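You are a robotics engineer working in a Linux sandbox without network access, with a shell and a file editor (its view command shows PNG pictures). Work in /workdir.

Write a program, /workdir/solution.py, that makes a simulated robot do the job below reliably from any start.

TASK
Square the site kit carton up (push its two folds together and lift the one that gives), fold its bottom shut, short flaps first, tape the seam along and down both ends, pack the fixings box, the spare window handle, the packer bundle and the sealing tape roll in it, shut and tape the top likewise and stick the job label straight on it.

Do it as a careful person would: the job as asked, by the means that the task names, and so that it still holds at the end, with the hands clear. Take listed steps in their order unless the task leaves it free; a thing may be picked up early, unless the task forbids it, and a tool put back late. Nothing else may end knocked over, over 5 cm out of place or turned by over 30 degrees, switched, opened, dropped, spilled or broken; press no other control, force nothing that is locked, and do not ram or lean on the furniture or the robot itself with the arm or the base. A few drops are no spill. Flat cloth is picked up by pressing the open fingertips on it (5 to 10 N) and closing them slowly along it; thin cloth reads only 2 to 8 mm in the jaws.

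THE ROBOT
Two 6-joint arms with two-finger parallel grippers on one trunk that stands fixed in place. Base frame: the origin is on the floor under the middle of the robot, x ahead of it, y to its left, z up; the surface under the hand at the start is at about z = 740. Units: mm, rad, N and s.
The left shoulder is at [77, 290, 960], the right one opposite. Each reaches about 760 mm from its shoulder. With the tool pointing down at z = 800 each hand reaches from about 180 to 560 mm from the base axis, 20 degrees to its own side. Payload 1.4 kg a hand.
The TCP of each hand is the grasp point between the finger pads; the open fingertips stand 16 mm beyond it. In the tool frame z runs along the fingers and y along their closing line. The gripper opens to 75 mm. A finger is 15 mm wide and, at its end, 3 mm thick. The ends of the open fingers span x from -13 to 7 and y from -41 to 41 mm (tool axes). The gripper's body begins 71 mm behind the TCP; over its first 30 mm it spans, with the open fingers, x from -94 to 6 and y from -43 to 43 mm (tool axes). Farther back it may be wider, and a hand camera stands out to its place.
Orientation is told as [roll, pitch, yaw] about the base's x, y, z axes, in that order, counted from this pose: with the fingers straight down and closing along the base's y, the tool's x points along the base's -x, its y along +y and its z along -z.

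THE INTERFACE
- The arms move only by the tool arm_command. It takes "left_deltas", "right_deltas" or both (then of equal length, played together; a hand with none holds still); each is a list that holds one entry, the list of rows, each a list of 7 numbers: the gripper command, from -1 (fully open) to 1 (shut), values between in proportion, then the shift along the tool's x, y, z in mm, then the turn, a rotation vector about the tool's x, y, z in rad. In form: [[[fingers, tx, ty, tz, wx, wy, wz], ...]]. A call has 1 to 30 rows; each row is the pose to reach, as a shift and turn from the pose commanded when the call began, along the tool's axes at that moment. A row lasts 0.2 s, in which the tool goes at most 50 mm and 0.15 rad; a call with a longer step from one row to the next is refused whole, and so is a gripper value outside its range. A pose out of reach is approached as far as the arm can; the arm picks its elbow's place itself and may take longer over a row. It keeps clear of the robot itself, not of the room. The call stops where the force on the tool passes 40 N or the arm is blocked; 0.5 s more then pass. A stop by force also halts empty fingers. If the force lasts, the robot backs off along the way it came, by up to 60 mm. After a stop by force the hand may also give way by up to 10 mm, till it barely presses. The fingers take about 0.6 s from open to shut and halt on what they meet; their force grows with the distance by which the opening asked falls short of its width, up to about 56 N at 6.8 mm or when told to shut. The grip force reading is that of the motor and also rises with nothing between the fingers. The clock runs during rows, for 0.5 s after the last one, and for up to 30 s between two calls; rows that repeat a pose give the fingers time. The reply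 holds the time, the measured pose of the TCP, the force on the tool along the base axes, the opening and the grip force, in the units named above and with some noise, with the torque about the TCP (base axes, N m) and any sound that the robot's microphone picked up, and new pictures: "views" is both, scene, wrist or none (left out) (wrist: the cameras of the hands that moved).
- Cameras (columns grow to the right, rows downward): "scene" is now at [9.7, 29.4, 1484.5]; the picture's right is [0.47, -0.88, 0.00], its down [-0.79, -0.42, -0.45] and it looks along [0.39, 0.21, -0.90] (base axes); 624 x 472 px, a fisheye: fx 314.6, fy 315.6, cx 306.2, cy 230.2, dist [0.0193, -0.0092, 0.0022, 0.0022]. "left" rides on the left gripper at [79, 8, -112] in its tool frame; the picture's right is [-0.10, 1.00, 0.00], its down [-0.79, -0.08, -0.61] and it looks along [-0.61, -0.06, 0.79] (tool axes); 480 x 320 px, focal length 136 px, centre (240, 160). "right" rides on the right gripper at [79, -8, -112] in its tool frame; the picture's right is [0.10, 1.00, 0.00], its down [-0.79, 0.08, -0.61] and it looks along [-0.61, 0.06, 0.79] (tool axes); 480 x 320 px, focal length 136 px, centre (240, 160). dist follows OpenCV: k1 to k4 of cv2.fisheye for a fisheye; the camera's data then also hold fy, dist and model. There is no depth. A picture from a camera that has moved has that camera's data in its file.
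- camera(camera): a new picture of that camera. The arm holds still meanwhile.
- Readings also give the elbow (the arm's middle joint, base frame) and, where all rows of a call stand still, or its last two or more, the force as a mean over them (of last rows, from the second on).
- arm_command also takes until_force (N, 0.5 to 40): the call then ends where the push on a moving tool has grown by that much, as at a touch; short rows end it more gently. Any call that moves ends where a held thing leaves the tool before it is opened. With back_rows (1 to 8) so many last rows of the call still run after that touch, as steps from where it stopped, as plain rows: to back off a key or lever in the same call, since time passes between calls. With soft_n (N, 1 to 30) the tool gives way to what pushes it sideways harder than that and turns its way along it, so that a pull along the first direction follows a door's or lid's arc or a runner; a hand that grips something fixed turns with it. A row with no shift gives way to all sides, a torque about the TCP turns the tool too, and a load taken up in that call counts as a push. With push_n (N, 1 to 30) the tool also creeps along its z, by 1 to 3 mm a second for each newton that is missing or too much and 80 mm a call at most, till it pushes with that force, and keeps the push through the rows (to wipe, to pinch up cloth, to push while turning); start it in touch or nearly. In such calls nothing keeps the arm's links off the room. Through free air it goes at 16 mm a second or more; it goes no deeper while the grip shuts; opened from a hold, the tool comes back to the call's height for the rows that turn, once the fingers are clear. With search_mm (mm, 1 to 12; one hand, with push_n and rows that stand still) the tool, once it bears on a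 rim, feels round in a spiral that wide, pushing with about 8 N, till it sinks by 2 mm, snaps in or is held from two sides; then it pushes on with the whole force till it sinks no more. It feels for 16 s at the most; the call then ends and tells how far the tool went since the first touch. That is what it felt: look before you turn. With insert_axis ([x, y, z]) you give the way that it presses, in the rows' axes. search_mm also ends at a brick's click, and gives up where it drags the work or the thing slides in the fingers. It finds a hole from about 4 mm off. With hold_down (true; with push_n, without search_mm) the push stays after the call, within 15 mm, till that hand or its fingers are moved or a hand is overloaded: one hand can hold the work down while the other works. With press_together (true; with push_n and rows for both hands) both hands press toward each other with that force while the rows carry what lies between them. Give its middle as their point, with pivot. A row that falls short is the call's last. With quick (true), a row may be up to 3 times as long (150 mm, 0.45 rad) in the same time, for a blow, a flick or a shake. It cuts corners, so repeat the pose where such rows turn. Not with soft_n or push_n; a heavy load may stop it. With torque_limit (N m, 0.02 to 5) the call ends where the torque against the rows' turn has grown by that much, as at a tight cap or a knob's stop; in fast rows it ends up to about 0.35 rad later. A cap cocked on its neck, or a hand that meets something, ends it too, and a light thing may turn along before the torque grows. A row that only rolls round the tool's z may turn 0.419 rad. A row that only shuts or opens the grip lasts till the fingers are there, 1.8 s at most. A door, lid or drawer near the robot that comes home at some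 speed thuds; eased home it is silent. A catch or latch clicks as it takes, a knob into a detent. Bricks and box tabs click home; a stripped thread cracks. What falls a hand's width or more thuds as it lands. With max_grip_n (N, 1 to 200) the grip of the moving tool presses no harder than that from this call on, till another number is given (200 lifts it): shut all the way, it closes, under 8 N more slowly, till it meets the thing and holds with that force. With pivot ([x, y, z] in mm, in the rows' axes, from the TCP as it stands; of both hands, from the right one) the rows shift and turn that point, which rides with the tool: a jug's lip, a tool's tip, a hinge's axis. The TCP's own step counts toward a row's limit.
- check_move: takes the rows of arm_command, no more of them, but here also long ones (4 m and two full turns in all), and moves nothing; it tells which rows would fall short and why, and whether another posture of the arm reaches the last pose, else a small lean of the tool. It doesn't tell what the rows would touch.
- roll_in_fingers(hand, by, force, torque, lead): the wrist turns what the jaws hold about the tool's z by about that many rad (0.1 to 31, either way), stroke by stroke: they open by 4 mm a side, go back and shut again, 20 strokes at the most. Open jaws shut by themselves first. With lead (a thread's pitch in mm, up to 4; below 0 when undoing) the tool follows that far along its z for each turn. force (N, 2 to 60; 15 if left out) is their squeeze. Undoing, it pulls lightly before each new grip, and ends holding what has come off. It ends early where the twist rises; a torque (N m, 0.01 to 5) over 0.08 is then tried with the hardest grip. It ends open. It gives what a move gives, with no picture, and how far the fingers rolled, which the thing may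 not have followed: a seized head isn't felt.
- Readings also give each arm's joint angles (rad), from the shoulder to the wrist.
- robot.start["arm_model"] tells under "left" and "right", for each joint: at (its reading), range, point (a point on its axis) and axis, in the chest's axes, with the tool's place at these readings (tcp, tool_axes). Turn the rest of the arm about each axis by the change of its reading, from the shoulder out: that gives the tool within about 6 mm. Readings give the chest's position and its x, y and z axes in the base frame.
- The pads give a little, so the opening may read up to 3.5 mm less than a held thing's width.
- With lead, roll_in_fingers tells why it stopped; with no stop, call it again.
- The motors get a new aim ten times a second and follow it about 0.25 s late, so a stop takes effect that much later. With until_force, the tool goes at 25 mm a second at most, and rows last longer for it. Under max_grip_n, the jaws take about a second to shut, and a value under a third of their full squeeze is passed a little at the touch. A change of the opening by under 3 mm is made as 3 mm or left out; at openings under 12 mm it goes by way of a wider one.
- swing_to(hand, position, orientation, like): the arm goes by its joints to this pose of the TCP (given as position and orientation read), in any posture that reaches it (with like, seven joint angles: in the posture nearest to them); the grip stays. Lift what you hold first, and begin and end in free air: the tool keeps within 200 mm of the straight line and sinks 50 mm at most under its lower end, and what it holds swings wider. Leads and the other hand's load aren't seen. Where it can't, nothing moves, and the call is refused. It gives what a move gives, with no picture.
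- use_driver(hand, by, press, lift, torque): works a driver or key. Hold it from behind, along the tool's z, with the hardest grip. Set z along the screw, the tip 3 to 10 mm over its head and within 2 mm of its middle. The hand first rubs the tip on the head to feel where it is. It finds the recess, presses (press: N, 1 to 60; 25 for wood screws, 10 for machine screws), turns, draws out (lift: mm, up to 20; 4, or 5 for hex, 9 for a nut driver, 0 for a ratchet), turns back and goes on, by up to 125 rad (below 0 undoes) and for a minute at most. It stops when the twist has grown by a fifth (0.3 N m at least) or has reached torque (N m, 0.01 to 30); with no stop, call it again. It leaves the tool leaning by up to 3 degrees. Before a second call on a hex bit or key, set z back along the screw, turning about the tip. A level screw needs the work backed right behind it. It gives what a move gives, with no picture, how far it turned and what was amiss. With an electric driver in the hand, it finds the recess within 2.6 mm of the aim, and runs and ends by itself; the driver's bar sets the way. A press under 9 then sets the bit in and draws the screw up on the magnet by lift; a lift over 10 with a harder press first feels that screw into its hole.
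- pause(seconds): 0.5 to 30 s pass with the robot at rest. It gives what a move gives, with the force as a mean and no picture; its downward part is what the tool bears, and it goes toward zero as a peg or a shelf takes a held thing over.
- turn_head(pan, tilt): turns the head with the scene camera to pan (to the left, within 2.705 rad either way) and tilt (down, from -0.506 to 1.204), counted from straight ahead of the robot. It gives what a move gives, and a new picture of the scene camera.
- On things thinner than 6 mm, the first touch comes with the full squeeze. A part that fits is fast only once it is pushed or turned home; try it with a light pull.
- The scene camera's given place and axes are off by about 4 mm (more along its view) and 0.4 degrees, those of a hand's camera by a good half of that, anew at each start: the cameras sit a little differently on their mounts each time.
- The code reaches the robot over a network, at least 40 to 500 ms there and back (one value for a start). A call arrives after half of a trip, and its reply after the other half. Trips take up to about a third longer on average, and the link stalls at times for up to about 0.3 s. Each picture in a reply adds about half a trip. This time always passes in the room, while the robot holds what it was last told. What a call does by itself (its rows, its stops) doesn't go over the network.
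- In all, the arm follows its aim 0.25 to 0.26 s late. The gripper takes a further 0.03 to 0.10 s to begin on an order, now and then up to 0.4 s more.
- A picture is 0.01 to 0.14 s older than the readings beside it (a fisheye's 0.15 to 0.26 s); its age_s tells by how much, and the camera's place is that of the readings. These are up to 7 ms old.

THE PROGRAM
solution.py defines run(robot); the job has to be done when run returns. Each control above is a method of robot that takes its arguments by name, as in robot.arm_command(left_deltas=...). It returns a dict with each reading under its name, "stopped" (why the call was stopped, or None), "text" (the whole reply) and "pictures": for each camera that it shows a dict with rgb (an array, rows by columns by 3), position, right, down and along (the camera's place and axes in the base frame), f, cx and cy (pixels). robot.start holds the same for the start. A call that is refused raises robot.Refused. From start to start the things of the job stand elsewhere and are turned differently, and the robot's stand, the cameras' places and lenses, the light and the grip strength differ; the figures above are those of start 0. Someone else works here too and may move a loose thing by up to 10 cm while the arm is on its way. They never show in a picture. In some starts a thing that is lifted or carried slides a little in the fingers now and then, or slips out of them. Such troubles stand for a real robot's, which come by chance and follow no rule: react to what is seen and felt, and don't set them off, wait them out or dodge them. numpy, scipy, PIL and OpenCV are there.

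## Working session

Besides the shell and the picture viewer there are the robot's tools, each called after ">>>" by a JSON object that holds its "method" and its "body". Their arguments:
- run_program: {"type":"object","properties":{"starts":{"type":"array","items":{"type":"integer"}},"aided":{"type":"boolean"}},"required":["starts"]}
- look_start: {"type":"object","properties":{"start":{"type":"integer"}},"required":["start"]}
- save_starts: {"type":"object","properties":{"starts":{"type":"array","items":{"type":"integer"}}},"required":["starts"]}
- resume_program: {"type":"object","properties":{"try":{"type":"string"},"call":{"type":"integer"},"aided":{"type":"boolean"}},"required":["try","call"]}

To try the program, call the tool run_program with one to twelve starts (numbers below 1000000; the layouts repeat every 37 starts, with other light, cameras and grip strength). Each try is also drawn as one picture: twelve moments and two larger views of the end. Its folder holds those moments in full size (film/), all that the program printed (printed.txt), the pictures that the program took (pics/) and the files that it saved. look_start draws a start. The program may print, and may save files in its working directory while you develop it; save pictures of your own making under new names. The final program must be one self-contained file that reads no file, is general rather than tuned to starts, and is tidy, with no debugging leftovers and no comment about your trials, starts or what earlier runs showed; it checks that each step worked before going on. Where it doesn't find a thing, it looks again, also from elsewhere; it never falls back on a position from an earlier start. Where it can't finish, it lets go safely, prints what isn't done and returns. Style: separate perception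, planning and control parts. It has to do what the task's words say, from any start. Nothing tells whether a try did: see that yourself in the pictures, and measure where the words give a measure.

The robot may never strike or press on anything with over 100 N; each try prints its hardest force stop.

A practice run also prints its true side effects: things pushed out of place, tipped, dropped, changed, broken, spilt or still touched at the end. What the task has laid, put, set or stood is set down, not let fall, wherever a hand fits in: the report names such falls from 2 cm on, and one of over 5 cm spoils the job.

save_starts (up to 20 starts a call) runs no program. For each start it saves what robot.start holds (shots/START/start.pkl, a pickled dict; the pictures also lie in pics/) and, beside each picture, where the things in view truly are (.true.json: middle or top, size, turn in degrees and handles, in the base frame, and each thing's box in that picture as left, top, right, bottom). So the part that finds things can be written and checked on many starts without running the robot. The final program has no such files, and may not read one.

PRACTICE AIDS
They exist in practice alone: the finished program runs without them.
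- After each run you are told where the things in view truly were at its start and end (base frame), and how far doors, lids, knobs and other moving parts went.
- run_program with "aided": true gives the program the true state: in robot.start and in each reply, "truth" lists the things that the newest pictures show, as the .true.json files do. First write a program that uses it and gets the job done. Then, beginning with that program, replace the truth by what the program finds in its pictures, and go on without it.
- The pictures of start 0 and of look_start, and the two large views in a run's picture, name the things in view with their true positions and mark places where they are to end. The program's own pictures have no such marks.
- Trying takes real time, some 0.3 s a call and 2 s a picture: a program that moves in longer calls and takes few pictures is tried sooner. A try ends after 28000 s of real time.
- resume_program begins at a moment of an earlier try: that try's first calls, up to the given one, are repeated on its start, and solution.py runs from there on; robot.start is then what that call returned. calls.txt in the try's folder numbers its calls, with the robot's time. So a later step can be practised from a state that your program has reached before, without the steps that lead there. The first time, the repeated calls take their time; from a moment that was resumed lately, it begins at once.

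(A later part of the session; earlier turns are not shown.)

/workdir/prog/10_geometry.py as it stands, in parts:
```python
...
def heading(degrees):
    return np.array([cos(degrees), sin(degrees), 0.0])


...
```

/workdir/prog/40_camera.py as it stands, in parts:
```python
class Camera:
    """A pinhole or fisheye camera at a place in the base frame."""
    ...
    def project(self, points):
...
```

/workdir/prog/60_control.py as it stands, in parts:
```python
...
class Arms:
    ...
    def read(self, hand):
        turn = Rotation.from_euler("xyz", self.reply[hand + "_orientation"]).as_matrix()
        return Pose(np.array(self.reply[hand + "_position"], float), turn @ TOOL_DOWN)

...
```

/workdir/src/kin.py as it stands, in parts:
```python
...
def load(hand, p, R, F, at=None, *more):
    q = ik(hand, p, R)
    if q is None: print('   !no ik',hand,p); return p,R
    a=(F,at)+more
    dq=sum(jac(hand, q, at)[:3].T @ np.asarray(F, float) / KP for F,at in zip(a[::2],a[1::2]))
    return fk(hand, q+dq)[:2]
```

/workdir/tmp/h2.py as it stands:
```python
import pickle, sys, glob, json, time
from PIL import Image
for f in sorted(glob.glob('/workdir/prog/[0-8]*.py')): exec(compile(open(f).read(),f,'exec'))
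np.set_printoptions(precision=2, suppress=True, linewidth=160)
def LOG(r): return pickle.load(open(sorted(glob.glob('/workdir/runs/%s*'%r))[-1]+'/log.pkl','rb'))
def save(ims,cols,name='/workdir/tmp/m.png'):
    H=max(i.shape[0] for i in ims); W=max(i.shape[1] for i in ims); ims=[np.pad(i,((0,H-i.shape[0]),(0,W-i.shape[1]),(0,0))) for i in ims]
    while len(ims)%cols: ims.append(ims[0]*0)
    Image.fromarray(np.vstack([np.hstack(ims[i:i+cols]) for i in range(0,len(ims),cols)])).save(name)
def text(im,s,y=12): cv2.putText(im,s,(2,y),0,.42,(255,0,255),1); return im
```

View /workdir/tmp/m.png

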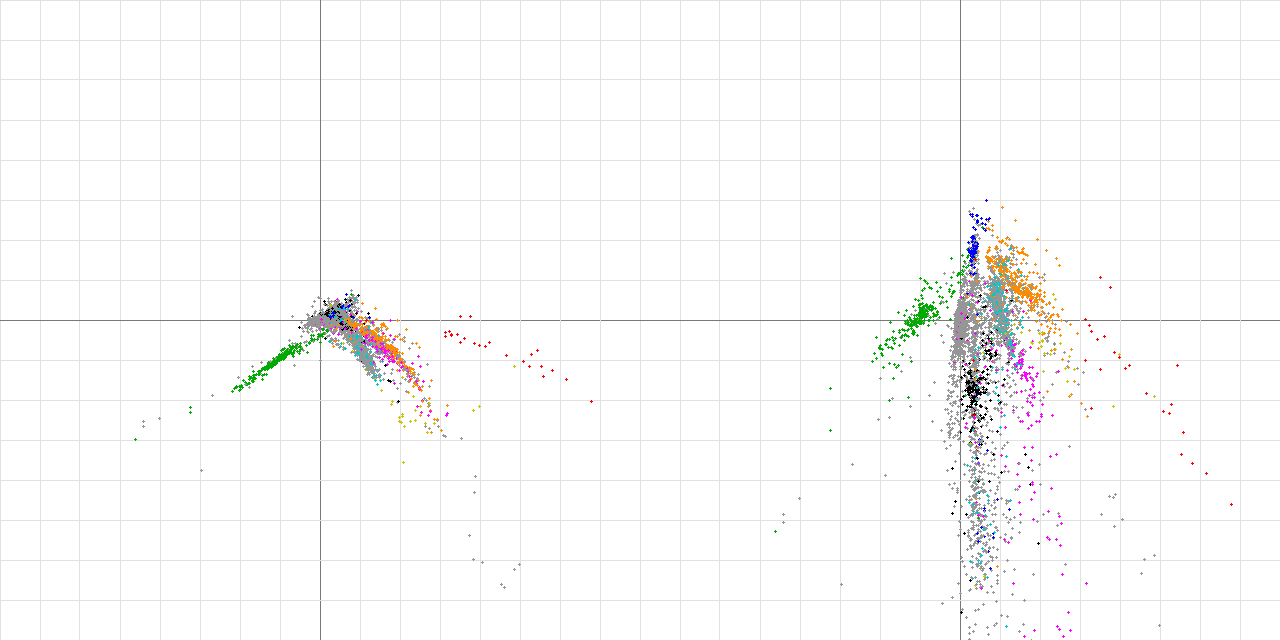

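View /workdir/tmp/m2.png

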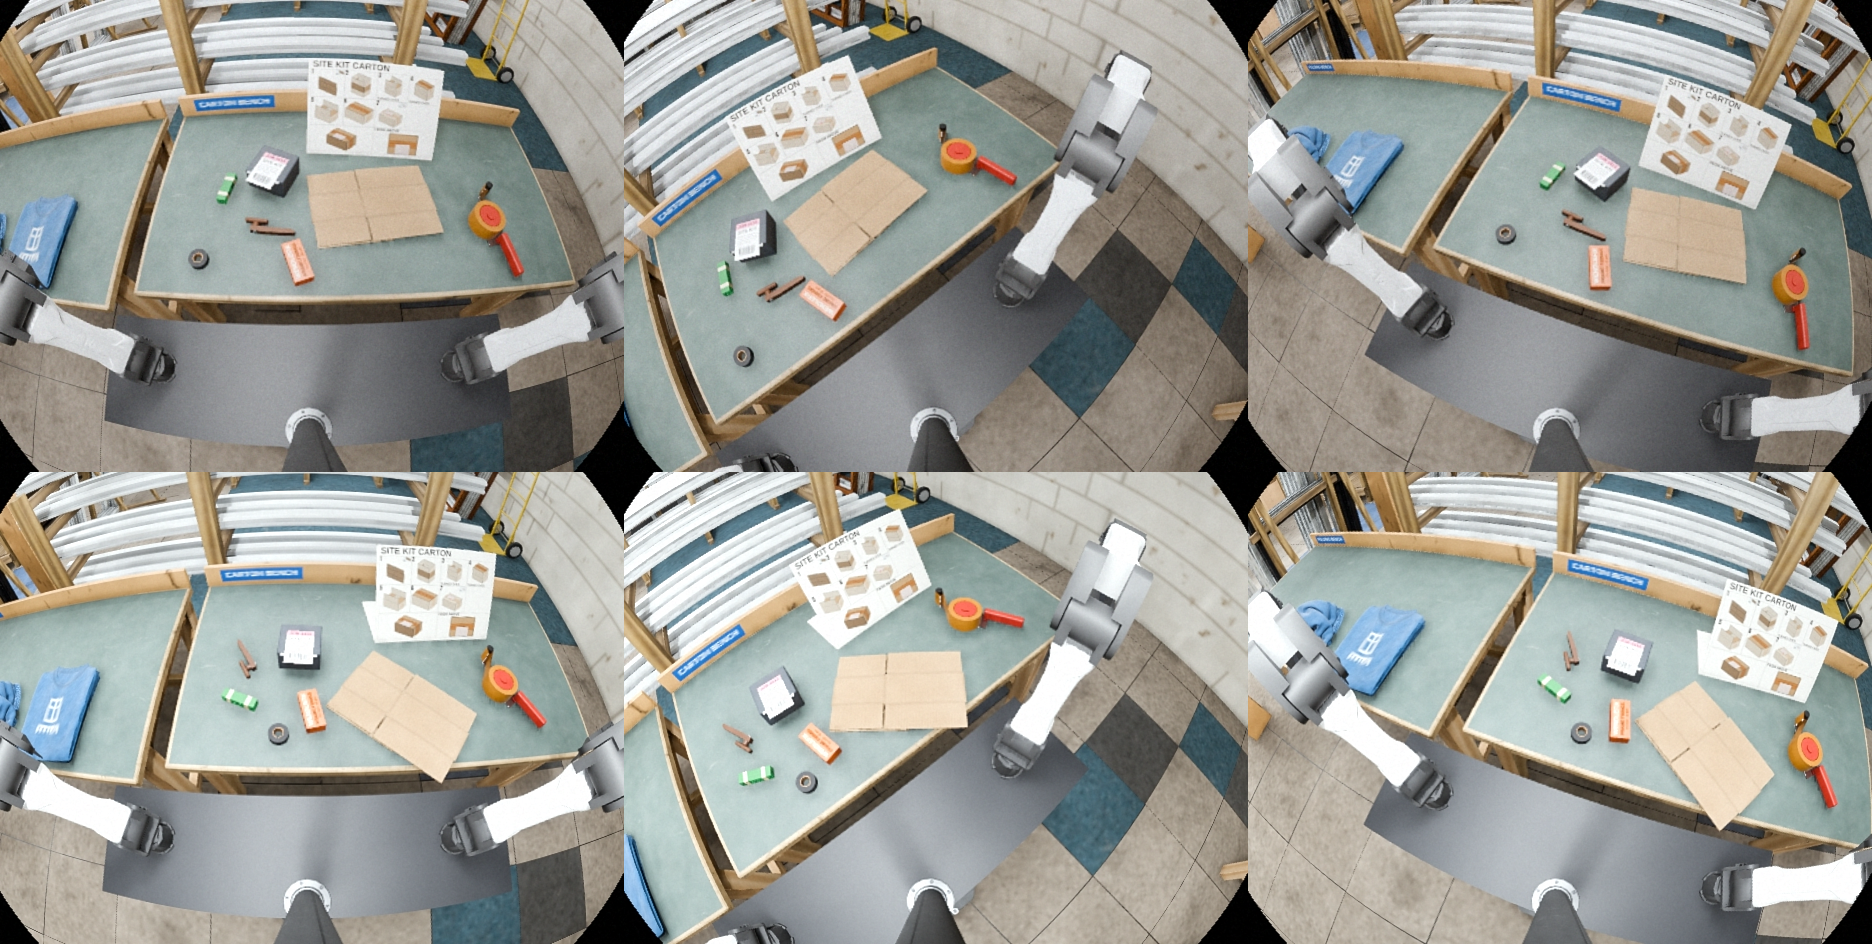

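```bash
cd /workdir; cat tmp/err2.py; python3 tmp/err2.py; sed -n 1,80p tmp/exp_err.py
```

```text
__name__='x'; exec(open('/workdir/tmp/err.py').read())
for run in sorted(glob.glob('runs/05[0-9]_*')):
    for h in SIDE:
        try: D=data(run,h)
        except FileNotFoundError: continue
        if len(D)<20: continue
        D=[d for d in D]
        G=[grav(h,d[0]) for d in D]
        def res(x,m):
            o=[]
            for (q,c,e,t),g in zip(D,G):
                dq=np.zeros(6)
                if m>=1: dq=dq+x[6:12]/1000
                if m>=2: dq=dq+g*np.r_[0,x[12:17]]/1000
                P=forward(h,q+dq); O=P.R@rotation(x[3:6]/1000)@TOOL_DOWN
                tl=math.degrees(math.acos(O[2,2])); w=np.hypot(O[0,0],O[1,0])
                o.append(np.r_[point(P,*x[:3])-c,2*w*wrap(bearing(O[:,0])-t['yaw'],180),2*(tl-t['tilt'])])
            return np.r_[np.ravel(o),x[3:]*0.01]
        for m in (0,1,2):
            r=least_squares(res,np.zeros(17),args=(m,),loss='soft_l1',f_scale=3); e=r.fun[:-14].reshape(-1,5)/[1,1,1,2,2]
            print(run[5:],h,m,'rms',np.sqrt((e**2).mean(0)).round(1),r.x.round(0)[:[6,12,17][m]])
050_start41 left 0 rms [2.6 3.6 3.6 0.9 1.4] [  3.   5.   9. -14.  11.  31.]
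050_start41 left 1 rms [2.1 3.1 2.4 0.4 0.6] [  3.   1.   8.   9.   2.  20.  -2.  22. -26.  38.  14. -20.]
050_start41 left 2 rms [1.3 3.  1.4 0.4 0.6] [  3.   1.   8.  14.  -4.  20.  -0.  36. -52.  36.  18. -20.  -1.   3.  24.  -1.   0.]
050_start41 right 0 rms [2.7 3.4 4.2 0.7 1.4] [ -1.   1.   4. -14.  33. -38.]
050_start41 right 1 rms [1.3 1.5 2.1 0.4 0.4] [ -3.  -1.   0. -18.  49.  -6.  27. -10.  20. -35.  34.  -6.]
050_start41 right 2 rms [0.9 1.5 0.9 0.4 0.5] [ -3.  -0.   3. -15.  51.  -7.  23. -43.  33. -37.  26.  -7.   3.  -1.   2.  29.   0.]
050_start65 left 0 rms [1.  2.1 2.6 0.4 0.6] [  1.   1.  14.  -0. -26.  10.]
050_start65 left 1 rms [0.8 1.4 1.6 0.3 0.5] [  0.   0.  14.  -6. -33.   8.  -8.   3.   3.   1. -19.  -8.]
050_start65 left 2 rms [0.6 1.4 1.5 0.3 0.5] [  0.   0.  14.  -6. -33.   8.  -7.  -1.  -7.  -3. -16.  -8.   0.   2.   8.  -9.   0.]
050_start65 right 0 rms [2.8 3.1 6.2 1.3 3.2] [  1.  -1.  13.  -4.  -1. -25.]
050_start65 right 1 rms [2.8 2.8 6.2 1.1 2.6] [  1.   0.   9. -21.  11.  -7.  17.   4.  -1.  -6.  39.  -7.]
050_start65 right 2 rms [2.8 2.7 6.  1.1 2.5] [  1.  -0.   9. -18.  12.  -6.  18. -12.  -4. -11.  42.  -6.   2.   1.  -0. -18.   0.]
import pickle
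def run(robot):
    A=Arms(robot); log=[]; T={}
    def snap(c,tag):
        r=robot.camera(camera=c)
        for t in r.get('truth') or []: T[t['name']]=t
        log.append(dict(tag=tag,cam=c,pic=r['pictures'][c],truth=r.get('truth'),last={k:v for k,v in A.reply.items() if k!='pictures'},cmd={h:tuple(p) for h,p in A.told.items()}))
    def jgo(h,pose,rest=0):
        q0,q1=inverse(h,A.told[h]),inverse(h,pose); A.move({h:[forward(h,q0+(q1-q0)*k/8) for k in range(1,9)]},step=40,turn=0.14,rest=rest)
    REST={h:Pose(np.array([130,SIDE[h]*570,1010.]),about_z(SIDE[h]*75)@TOOL_DOWN) for h in SIDE}
    for h in SIDE: A.swing(h,REST[h])
    for pan,tilt in ((0,1.05),(-0.7,1.05),(0.35,1.05)):
        robot.turn_head(pan=pan,tilt=tilt); snap('scene','survey')
    def grips(h,t,up):
        c=np.array(t['centre'],float); best=[]
        for yaw in (t['yaw'],t['yaw']+180):
            for tl in (0,-15,15,-30,30):
                R=about_z(yaw)@about_y(tl)@TOOL_DOWN; P=Pose(np.r_[c[:2],759]+R@[3,0,0],R)
                best.append((min(joint_margin(inverse(h,P)),joint_margin(inverse(h,raised(P,up))),0.2)-abs(tl)/1000,P))
        return max(best,key=lambda b:b[0])
    for n,h in (('fixings box','left'),('spare window handle','left'),('packer bundle','left'),('sealing tape roll','left'),('job label','left'),('red tape gun','right')):
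        m,P=grips(h,T[n],130)
        if n=='job label': P=Pose(np.array(T[n]['centre'])-[150,0,-60],about_y(-60)@TOOL_DOWN); m=joint_margin(inverse(h,P))
        else: P=raised(P,130 if h=='left' else 170)
        if m>0: jgo(h,P,1); snap(h,n)
    for h in SIDE: jgo(h,REST[h])
    rng=np.random.default_rng(0); done=[]
    for h in SIDE:
        n=max((k for k in ('packer bundle','fixings box') if k not in done),key=lambda k:grips(h,T[k],100)[0]); m,P=grips(h,T[n],100); print(h,n,m)
        if m<0.03: continue
        jgo(h,raised(P,100)); A.move({h:[P]},step=10); A.fingers(**{h:0},force=25); print('open',A.opening(h))
        A.move({h:[raised(P,120)]},step=15); k=0
        while k<36:
            p=np.array([rng.uniform(300,520),SIDE[h]*rng.uniform(-80,300),rng.uniform(900,1000)])
            R=rotation([SIDE[h]*rng.uniform(-1.2,0.3),rng.uniform(-0.9,0.3),0])@about_z(rng.uniform(-100,100))@TOOL_DOWN
            Q=Pose(p,R); q=inverse(h,Q); q0=inverse(h,A.told[h])
            if joint_margin(q)<0.1 or min((lambda B:(B[:,2]-B[:,3]).min())(arm_balls(h,q0+(q-q0)*t,hand_balls(30))) for t in np.linspace(0.2,1,5))<850: continue
            try: jgo(h,Q,2)
            except Trouble as e: print(e); break
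            snap(h,'held '+n); log[-1]['pic']=None; k+=1
        jgo(h,raised(P,120)); A.move({h:[raised(P,3)]},step=10); A.fingers(**{h:75}); A.move({h:[raised(P,120)]}); snap(h,'put'); jgo(h,REST[h])
    pickle.dump(log,open('log.pkl','wb'))
```

```bash
cd /workdir; python3 - <<'E'
exec(open('/workdir/tmp/h2.py').read())
ims=[]
for r in ('050_start41','050_start65'):
    L=LOG(r)
    ims+=[text(e['pic']['rgb'].copy(),e['tag']) for e in L[3:9]]
save(ims,4)
L=LOG('050_start41')
for t in L[0]['truth']: print({k:v for k,v in t.items() if k not in ('box','in_picture')})
print({k:v for k,v in L[0]['pic'].items() if k!='rgb'})
E
```

```text
{'name': 'fixings box', 'centre': [346.0, 26.0, 756.0], 'size': [110.0, 50.0, 32.0], 'yaw': 19.0, 'tilt': 0, 'foot_top_z': [740.0, 772.0]}
{'name': 'site kit carton inside', 'top': [485.0, -124.0, 818.0], 'size': [208.0, 138.0], 'yaw': -83.0}
{'name': 'spare window handle', 'centre': [453.0, 103.0, 749.0], 'size': [142.0, 40.0, 18.0], 'yaw': -98.0, 'tilt': 0, 'foot_top_z': [740.0, 758.0]}
{'name': 'packer bundle', 'centre': [586.0, 239.0, 752.0], 'size': [100.0, 29.0, 24.0], 'yaw': -13.0, 'tilt': 0, 'foot_top_z': [740.0, 764.0]}
{'name': 'sealing tape roll', 'centre': [355.0, 289.0, 750.0], 'size': [54.0, 54.0, 20.0], 'yaw': 1.0, 'tilt': 0, 'foot_top_z': [740.0, 760.0]}
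{'name': 'job label', 'centre': [600.0, 111.0, 815.0], 'size': [76.0, 114.0, 0.0], 'yaw': -115.0, 'tilt': 0, 'foot_top_z': [814.0, 816.0]}
{'name': 'red tape gun', 'centre': [433.0, -556.0, 769.0], 'size': [307.0, 125.0, 58.0], 'yaw': 12.0, 'tilt': 0, 'foot_top_z': [740.0, 798.0], 'handles': [[345.0, -592.0, 769.0]]}
{'position': array([  21. ,    0. , 1488.3]), 'right': array([-0., -1.,  0.]), 'down': array([-0.87,  0.  , -0.5 ]), 'along': array([ 0.5 , -0.  , -0.87]), 'f': 314.6, 'cx': 306.2, 'cy': 230.2, 'fy': 315.6, 'dist': array([ 0.02, -0.01,  0.  ,  0.  ]), 'model': 'fisheye', 'age_s': 0.254}
```

View /workdir/tmp/m.png

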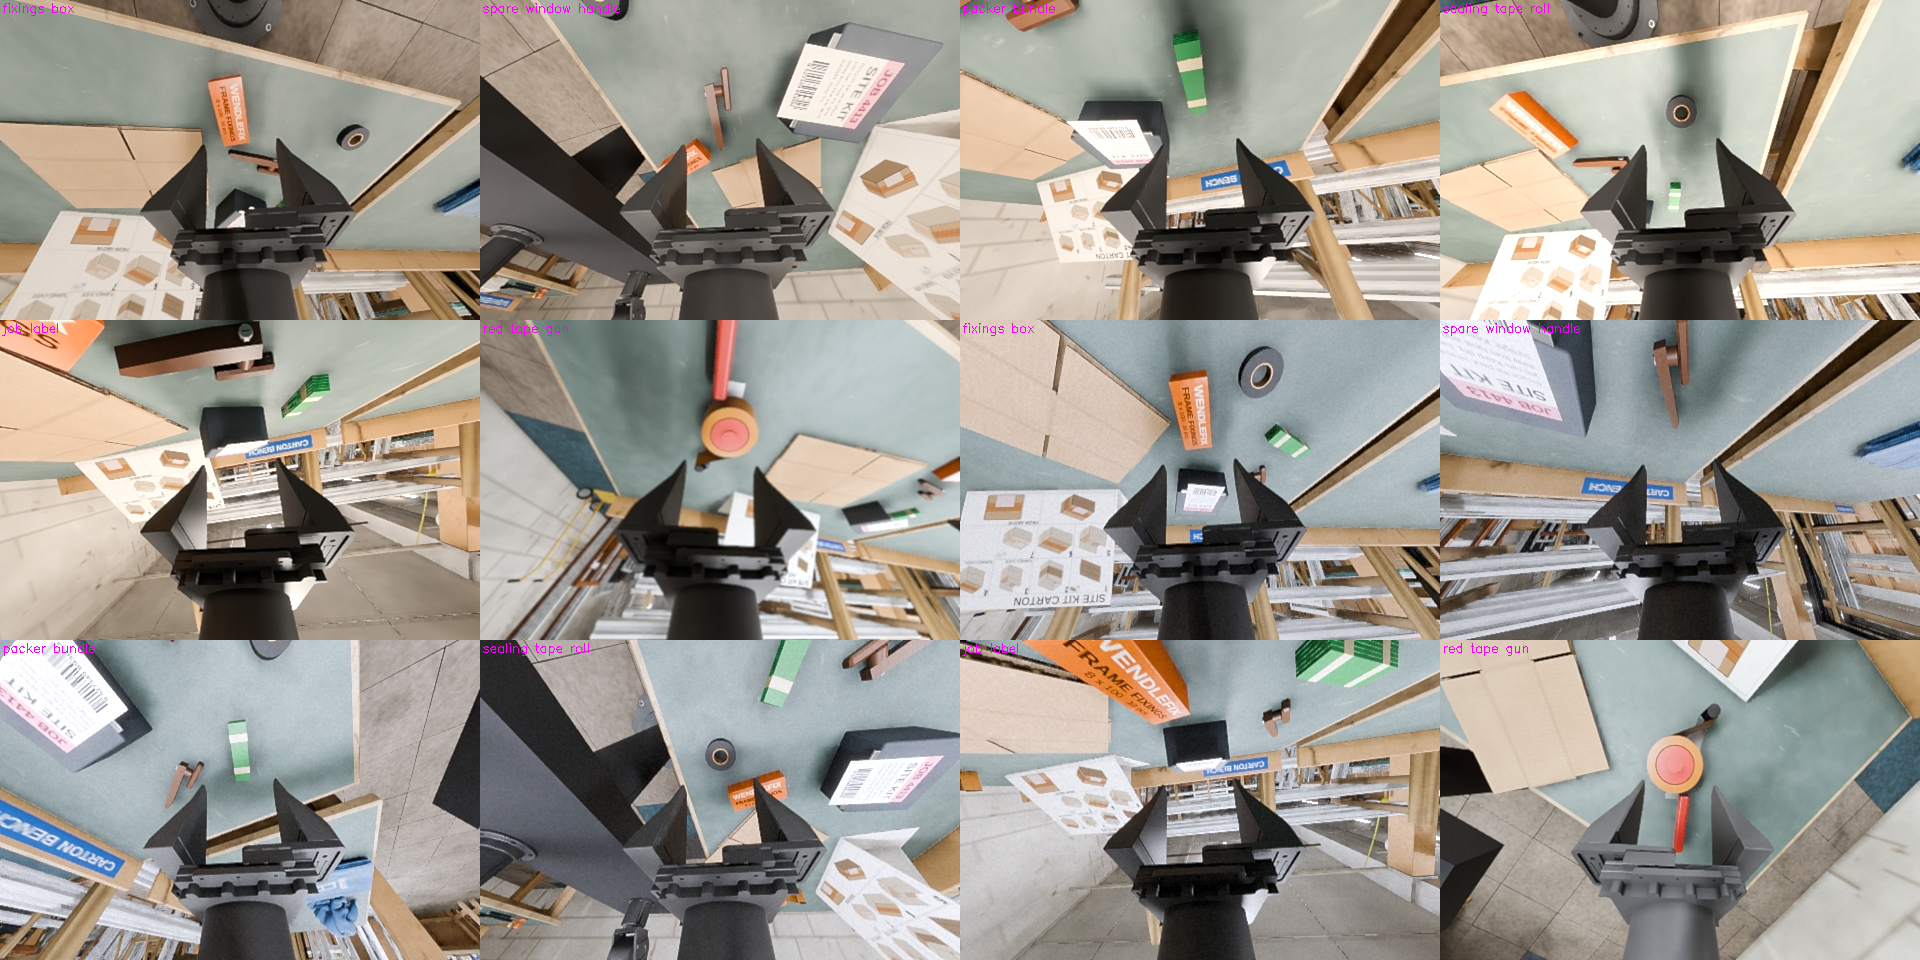

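```bash
cd /workdir; cat >> tmp/h2.py <<'E'
def rect(pic,c,yaw,z,w,h,mm=0.5,cam=None,grid=20):
    cam=cam or Camera.of(pic); u,v=np.meshgrid(np.arange(-w/2,w/2,mm),-np.arange(-h/2,h/2,mm))
    P=np.array([c[0],c[1],z])+u[...,None]*heading(yaw)+v[...,None]*heading(yaw+90); uv=cam.project(P).astype(np.float32)
    im=cv2.remap(pic['rgb'],uv[...,0],uv[...,1],cv2.INTER_CUBIC)
    if grid:
        for x in np.arange(-400,401,grid):
            for y in np.arange(-400,401,grid): cv2.circle(im,(int((x+w/2)/mm),int((h/2-y)/mm)),1 if x or y else 2,(0,0,255),-1)
    return im
def TR(e): return {t['name'].replace('site kit carton ',''):t for t in e['truth']}
E
python3 - <<'E'
exec(open('/workdir/tmp/h2.py').read())
ims=[]
for r in ('050_start41','050_start65'):
    L=LOG(r); T={}
    for e in L[:9]: T.update(TR(e))
    t=T['spare window handle']
    for k in (0,4,5): ims.append(rect(L[k]['pic'],t['centre'],t['yaw'],758,220,100,0.35))
    t=T['red tape gun']
    for k,z in ((1,769),(8,769),(8,795)): ims.append(rect(L[k]['pic'],t['centre'],t['yaw'],z,370,170,0.6))
    t=T['job label']
    for k in (0,4,5): ims.append(rect(L[k]['pic'],t['centre'],t['yaw']+90,815,220,160,0.5))
save(ims,3)
T=json.load(open(glob.glob('/workdir/shots/3/pics/*scene.true.json')[0]))
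for t in T['things']: print({k:v for k,v in t.items() if k not in ('box','in_picture')})
E
```

```text
{'name': 'fixings box', 'centre': [391.0, 160.0, 756.0], 'size': [110.0, 50.0, 32.0], 'yaw': 27.0, 'tilt': 0, 'foot_top_z': [740.0, 772.0]}
{'name': 'site kit carton inside', 'top': [413.0, -34.0, 818.0], 'size': [208.0, 138.0], 'yaw': -91.0}
{'name': 'spare window handle', 'centre': [500.0, 365.0, 749.0], 'size': [142.0, 40.0, 18.0], 'yaw': 68.0, 'tilt': 0, 'foot_top_z': [740.0, 758.0]}
{'name': 'packer bundle', 'centre': [597.0, 163.0, 752.0], 'size': [100.0, 29.0, 24.0], 'yaw': 154.0, 'tilt': 0, 'foot_top_z': [740.0, 764.0]}
{'name': 'sealing tape roll', 'centre': [398.0, 319.0, 750.0], 'size': [54.0, 54.0, 20.0], 'yaw': -102.0, 'tilt': 0, 'foot_top_z': [740.0, 760.0]}
{'name': 'job label', 'centre': [707.0, 185.0, 815.0], 'size': [76.0, 114.0, 0.0], 'yaw': -100.0, 'tilt': 0, 'foot_top_z': [814.0, 816.0]}
{'name': 'site kit carton front bottom flap', 'centre': [369.0, -33.0, 742.0], 'handles': [[339.0, 3.0, 742.0]], 'moves': 'turns', 'axis': [0.01, 1.0, 0.0], 'pivot': [407.0, -33.0, 742.0], 'now': 0.0, 'shut_open': [90.0, 0.0]}
{'name': 'site kit carton left bottom flap', 'centre': [373.0, 2.0, 748.0], 'handles': [[343.0, -22.0, 749.0]], 'moves': 'turns', 'axis': [-0.01, -1.0, 0.03], 'pivot': [411.0, 2.0, 748.0], 'now': 0.0, 'shut_open': [90.0, 0.0]}
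{'name': 'site kit carton back bottom flap', 'centre': [367.0, -183.0, 751.0], 'handles': [[337.0, -218.0, 751.0]], 'moves': 'turns', 'axis': [-0.01, -1.0, 0.0], 'pivot': [405.0, -183.0, 751.0], 'now': 0.0, 'shut_open': [90.0, 0.0]}
{'name': 'site kit carton left wall', 'centre': [456.0, 1.0, 748.0], 'moves': 'turns', 'axis': [-1.0, 0.01, 0.0], 'pivot': [455.0, -74.0, 749.0], 'now': 2.0, 'shut_open': [90.0, 0.0]}
{'name': 'site kit carton back wall', 'centre': [453.0, -184.0, 751.0], 'moves': 'turns', 'axis': [-1.0, 0.01, 0.0], 'pivot': [452.0, -294.0, 749.0], 'now': 178.0, 'shut_open': [90.0, 0.0]}
{'name': 'site kit carton front top flap', 'centre': [541.0, -35.0, 742.0], 'handles': [[571.0, -35.0, 742.0]], 'moves': 'turns', 'axis': [-0.01, -1.0, 0.0], 'pivot': [503.0, -35.0, 742.0], 'now': 0.0, 'shut_open': [90.0, 0.0]}
{'name': 'site kit carton left top flap', 'centre': [538.0, 0.0, 748.0], 'handles': [[568.0, 0.0, 748.0]], 'moves': 'turns', 'axis': [0.01, 1.0, -0.03], 'pivot': [500.0, 1.0, 748.0], 'now': 0.0, 'shut_open': [90.0, 0.0]}
{'name': 'site kit carton back top flap', 'centre': [540.0, -185.0, 751.0], 'handles': [[569.0, -185.0, 751.0]], 'moves': 'turns', 'axis': [0.01, 1.0, 0.0], 'pivot': [502.0, -184.0, 751.0], 'now': 0.0, 'shut_open': [90.0, 0.0]}
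```

View /workdir/tmp/m.png

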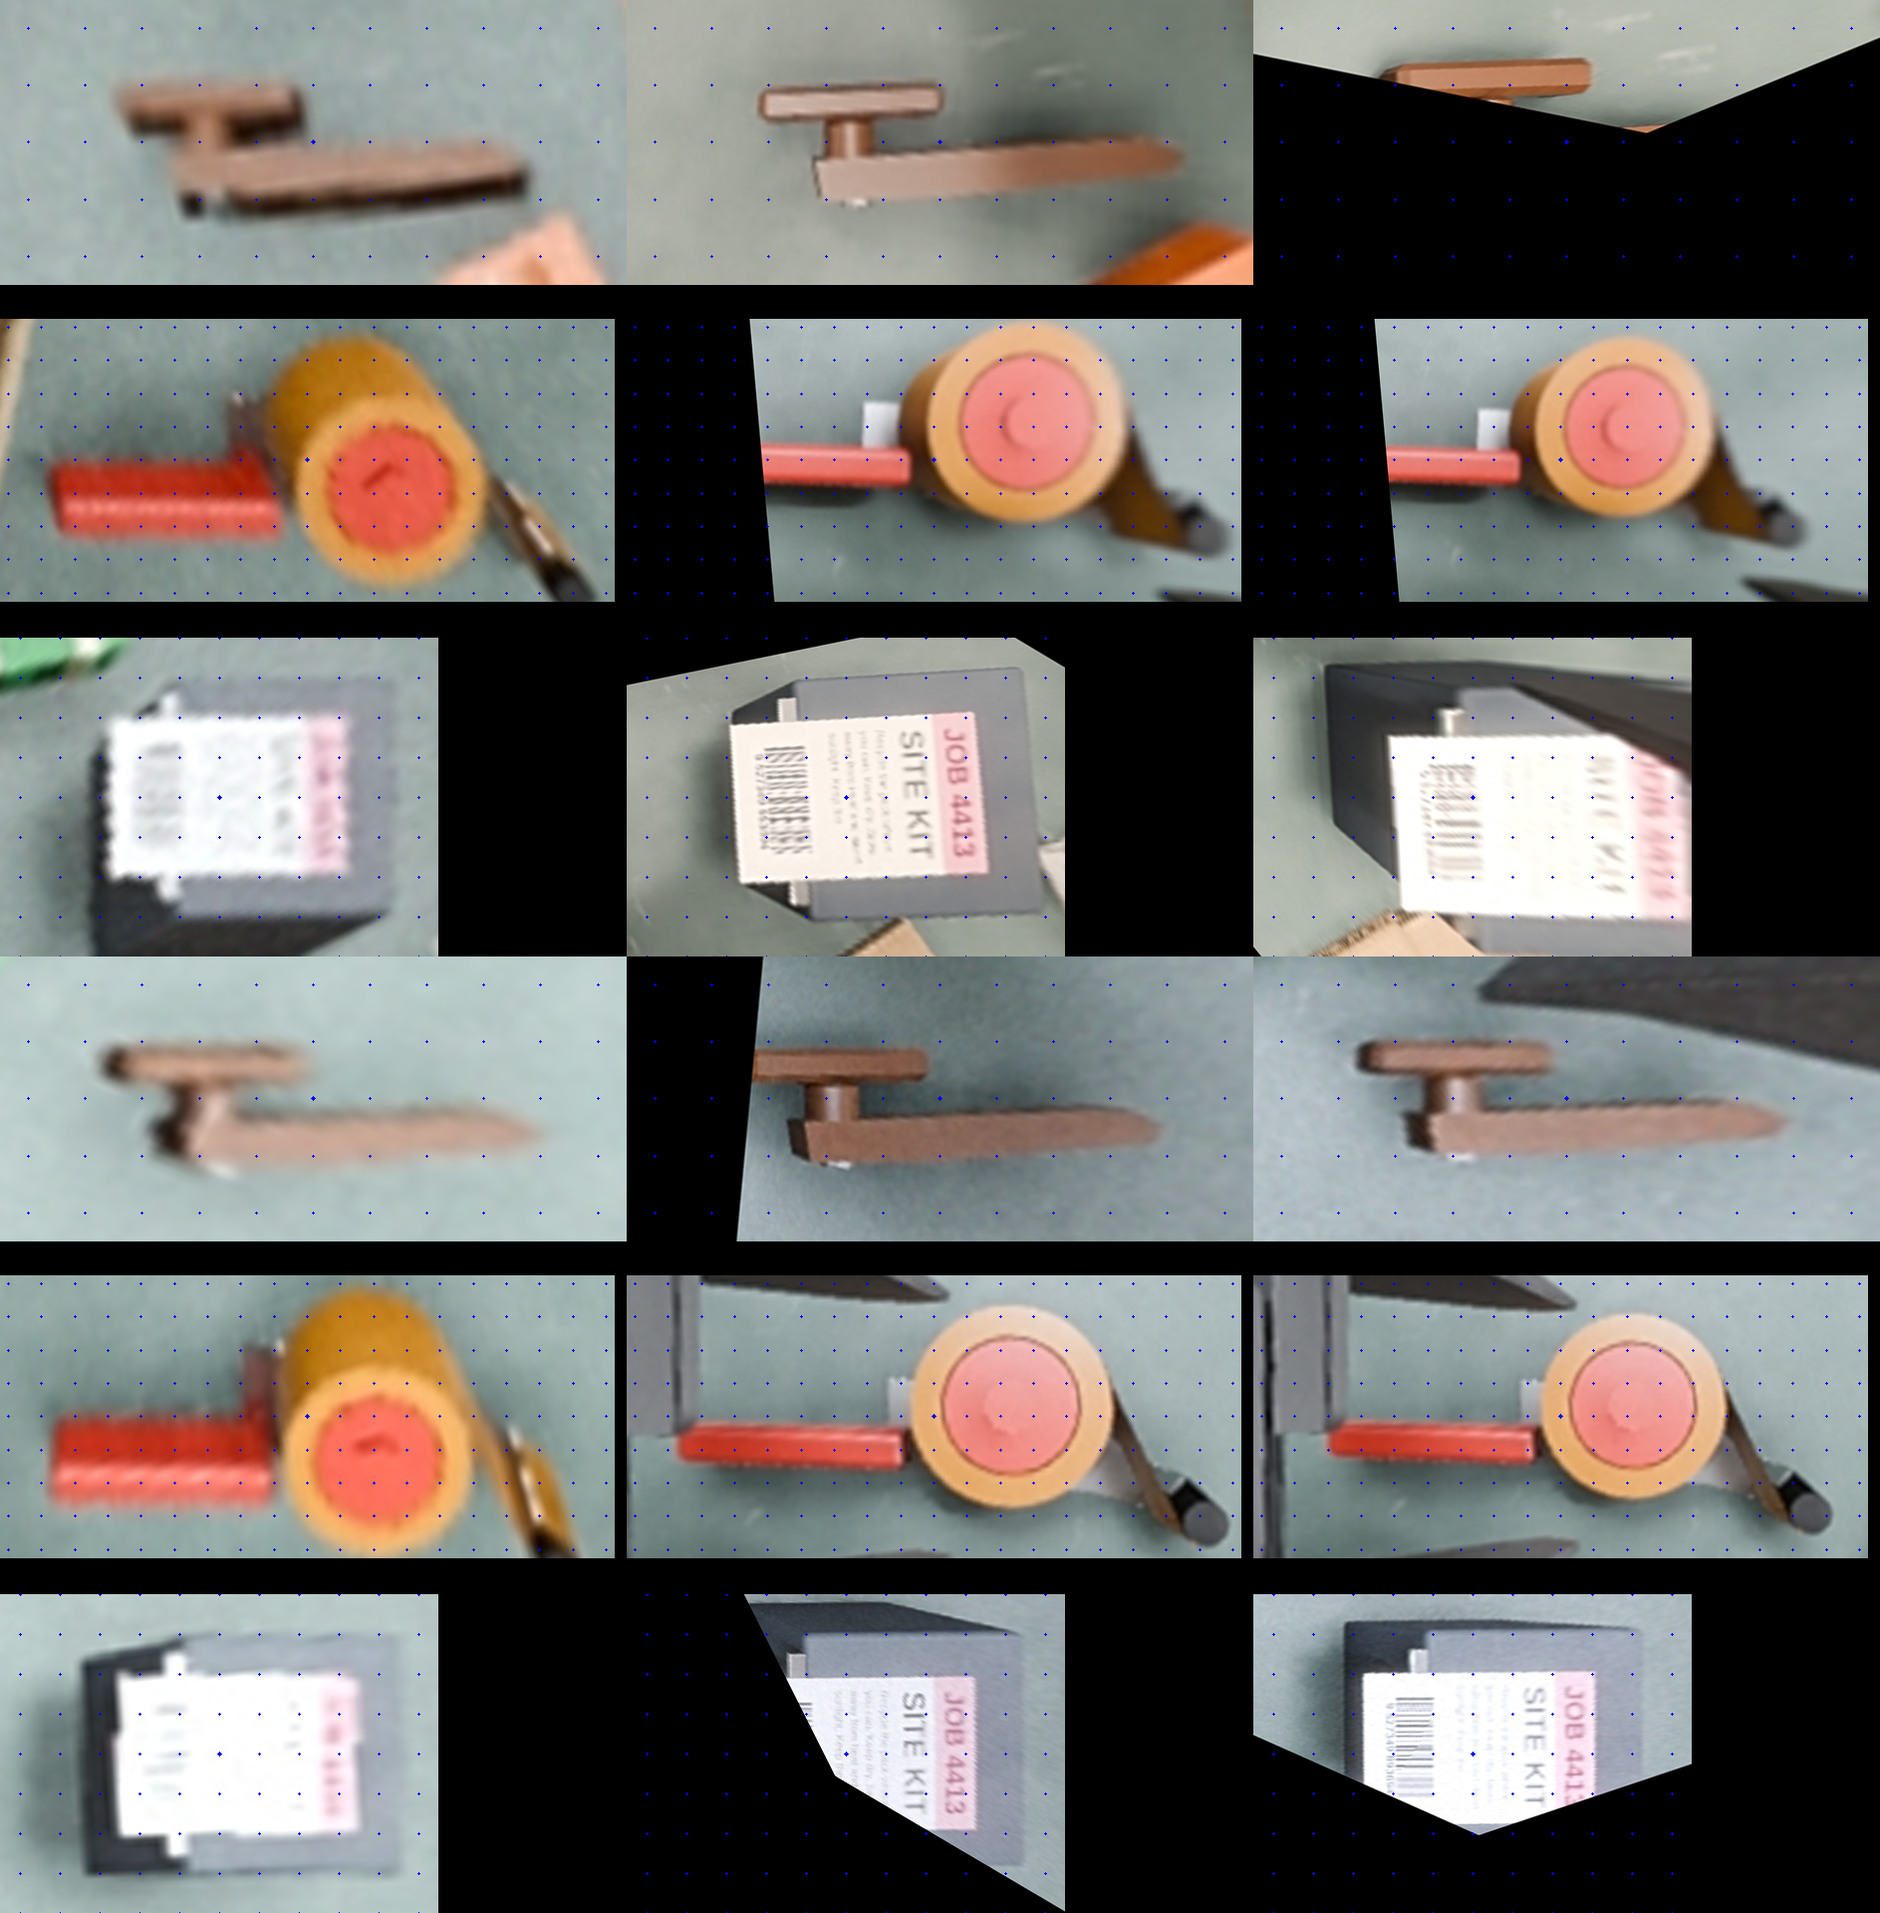

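```bash
cd /workdir
python3 - <<'E'
exec(open('/workdir/tmp/h2.py').read())
ims=[]; S=[]
for n in list(range(37))+list(range(74,94)):
    s=pickle.load(open('shots/%d/start.pkl'%n,'rb')); pic=s['pictures']['scene']; cam=Camera.of(pic)
    top=rect(pic,(520,0),-90,745,900,520,2,grid=0); L=np.log(top.astype(np.float32)+8); g=L[60:200,100:400].reshape(-1,3)
    k=(g[:,1]-g[:,0]>0.03)&(g[:,1]>4.4); ref=np.median(g[k],0); S.append((ref[1],ref[2]-ref[1],n,top,L-ref))
sel=sorted(S,key=lambda s:s[0]); sel2=sorted(S,key=lambda s:s[1])
for _,_,n,top,d in [sel[0],sel[1],sel[-1],sel[-2],sel2[0],sel2[-1]]:
    d=cv2.GaussianBlur(d,(0,0),0.8); a=d[...,0]-d[...,1]; b=d[...,2]-d[...,1]; l=d.mean(2)
    G=lambda x,s:np.dstack([np.clip(128+x/s*127,0,255).astype(np.uint8)]*3)
    ims+=[text(top.copy(),str(n)),G(a-b,0.4),G(a+b,0.25),G(l,0.7)]
save(ims,4)
E
```

```text
(no output)
```

View /workdir/tmp/m.png

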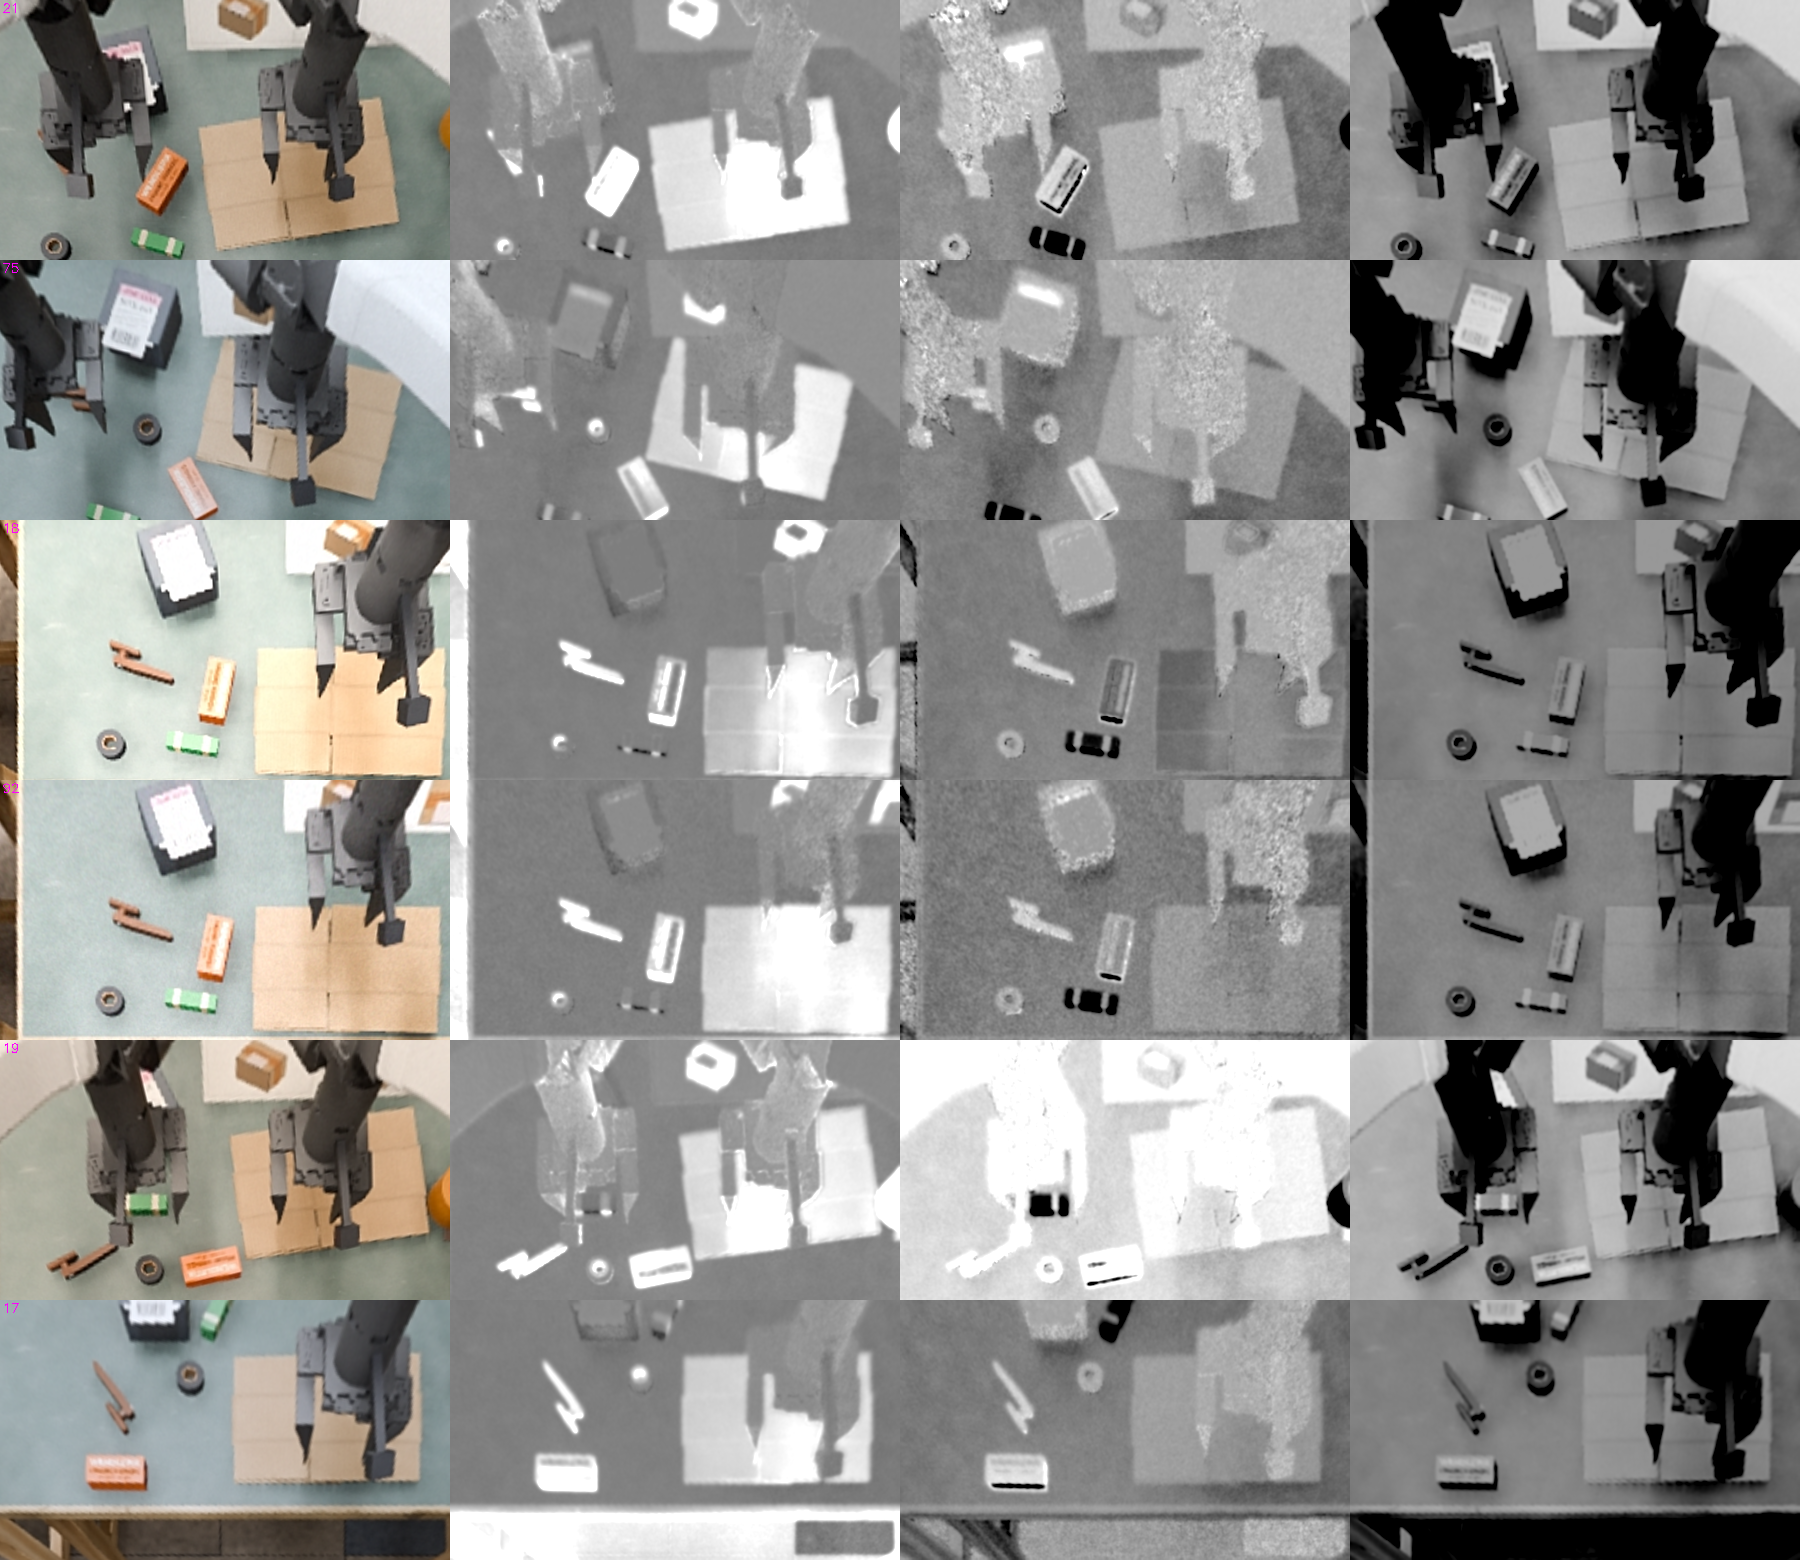

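```bash
cd /workdir; python3 - <<'E'
exec(open('/workdir/tmp/h2.py').read())
names={}
for f in glob.glob('shots/*/pics/*.true.json'):
    for t in json.load(open(f))['things']:
        if 'carton' not in t['name']: names.setdefault(t['name'],[]).append(t)
for k,v in names.items(): print(k,len(v),{a:b for a,b in v[0].items() if a!='box'})
ims=[]
for r in ('050_start41','050_start65'):
    L=LOG(r); ims.append(rect(L[0]['pic'],(600,-100),-90,740,1500,1000,1.6,grid=100))
save(ims,2)
E
```

```text
fixings box 171 {'name': 'fixings box', 'centre': [391.0, 160.0, 756.0], 'size': [110.0, 50.0, 32.0], 'yaw': 27.0, 'tilt': 0, 'foot_top_z': [740.0, 772.0]}
spare window handle 171 {'name': 'spare window handle', 'centre': [500.0, 365.0, 749.0], 'size': [142.0, 40.0, 18.0], 'yaw': 68.0, 'tilt': 0, 'foot_top_z': [740.0, 758.0]}
packer bundle 171 {'name': 'packer bundle', 'centre': [597.0, 163.0, 752.0], 'size': [100.0, 29.0, 24.0], 'yaw': 154.0, 'tilt': 0, 'foot_top_z': [740.0, 764.0]}
sealing tape roll 171 {'name': 'sealing tape roll', 'centre': [398.0, 319.0, 750.0], 'size': [54.0, 54.0, 20.0], 'yaw': -102.0, 'tilt': 0, 'foot_top_z': [740.0, 760.0]}
job label 171 {'name': 'job label', 'centre': [707.0, 185.0, 815.0], 'size': [76.0, 114.0, 0.0], 'yaw': -100.0, 'tilt': 0, 'foot_top_z': [814.0, 816.0]}
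label feeder 75 {'name': 'label feeder', 'centre': [581.0, 93.0, 777.0], 'size': [120.0, 118.0, 75.0], 'yaw': -97.0, 'tilt': 0, 'foot_top_z': [740.0, 815.0]}
red tape gun 33 {'name': 'red tape gun', 'centre': [415.0, -460.0, 769.0], 'size': [307.0, 125.0, 58.0], 'yaw': -4.0, 'tilt': 0, 'foot_top_z': [740.0, 798.0], 'handles': [[321.0, -471.0, 769.0]]}
leaflet 6 {'name': 'leaflet', 'centre': [748.0, -181.0, 873.0], 'size': [420.0, 193.0, 265.0], 'yaw': -83.0, 'tilt': 0, 'foot_top_z': [740.0, 1005.0]}
```

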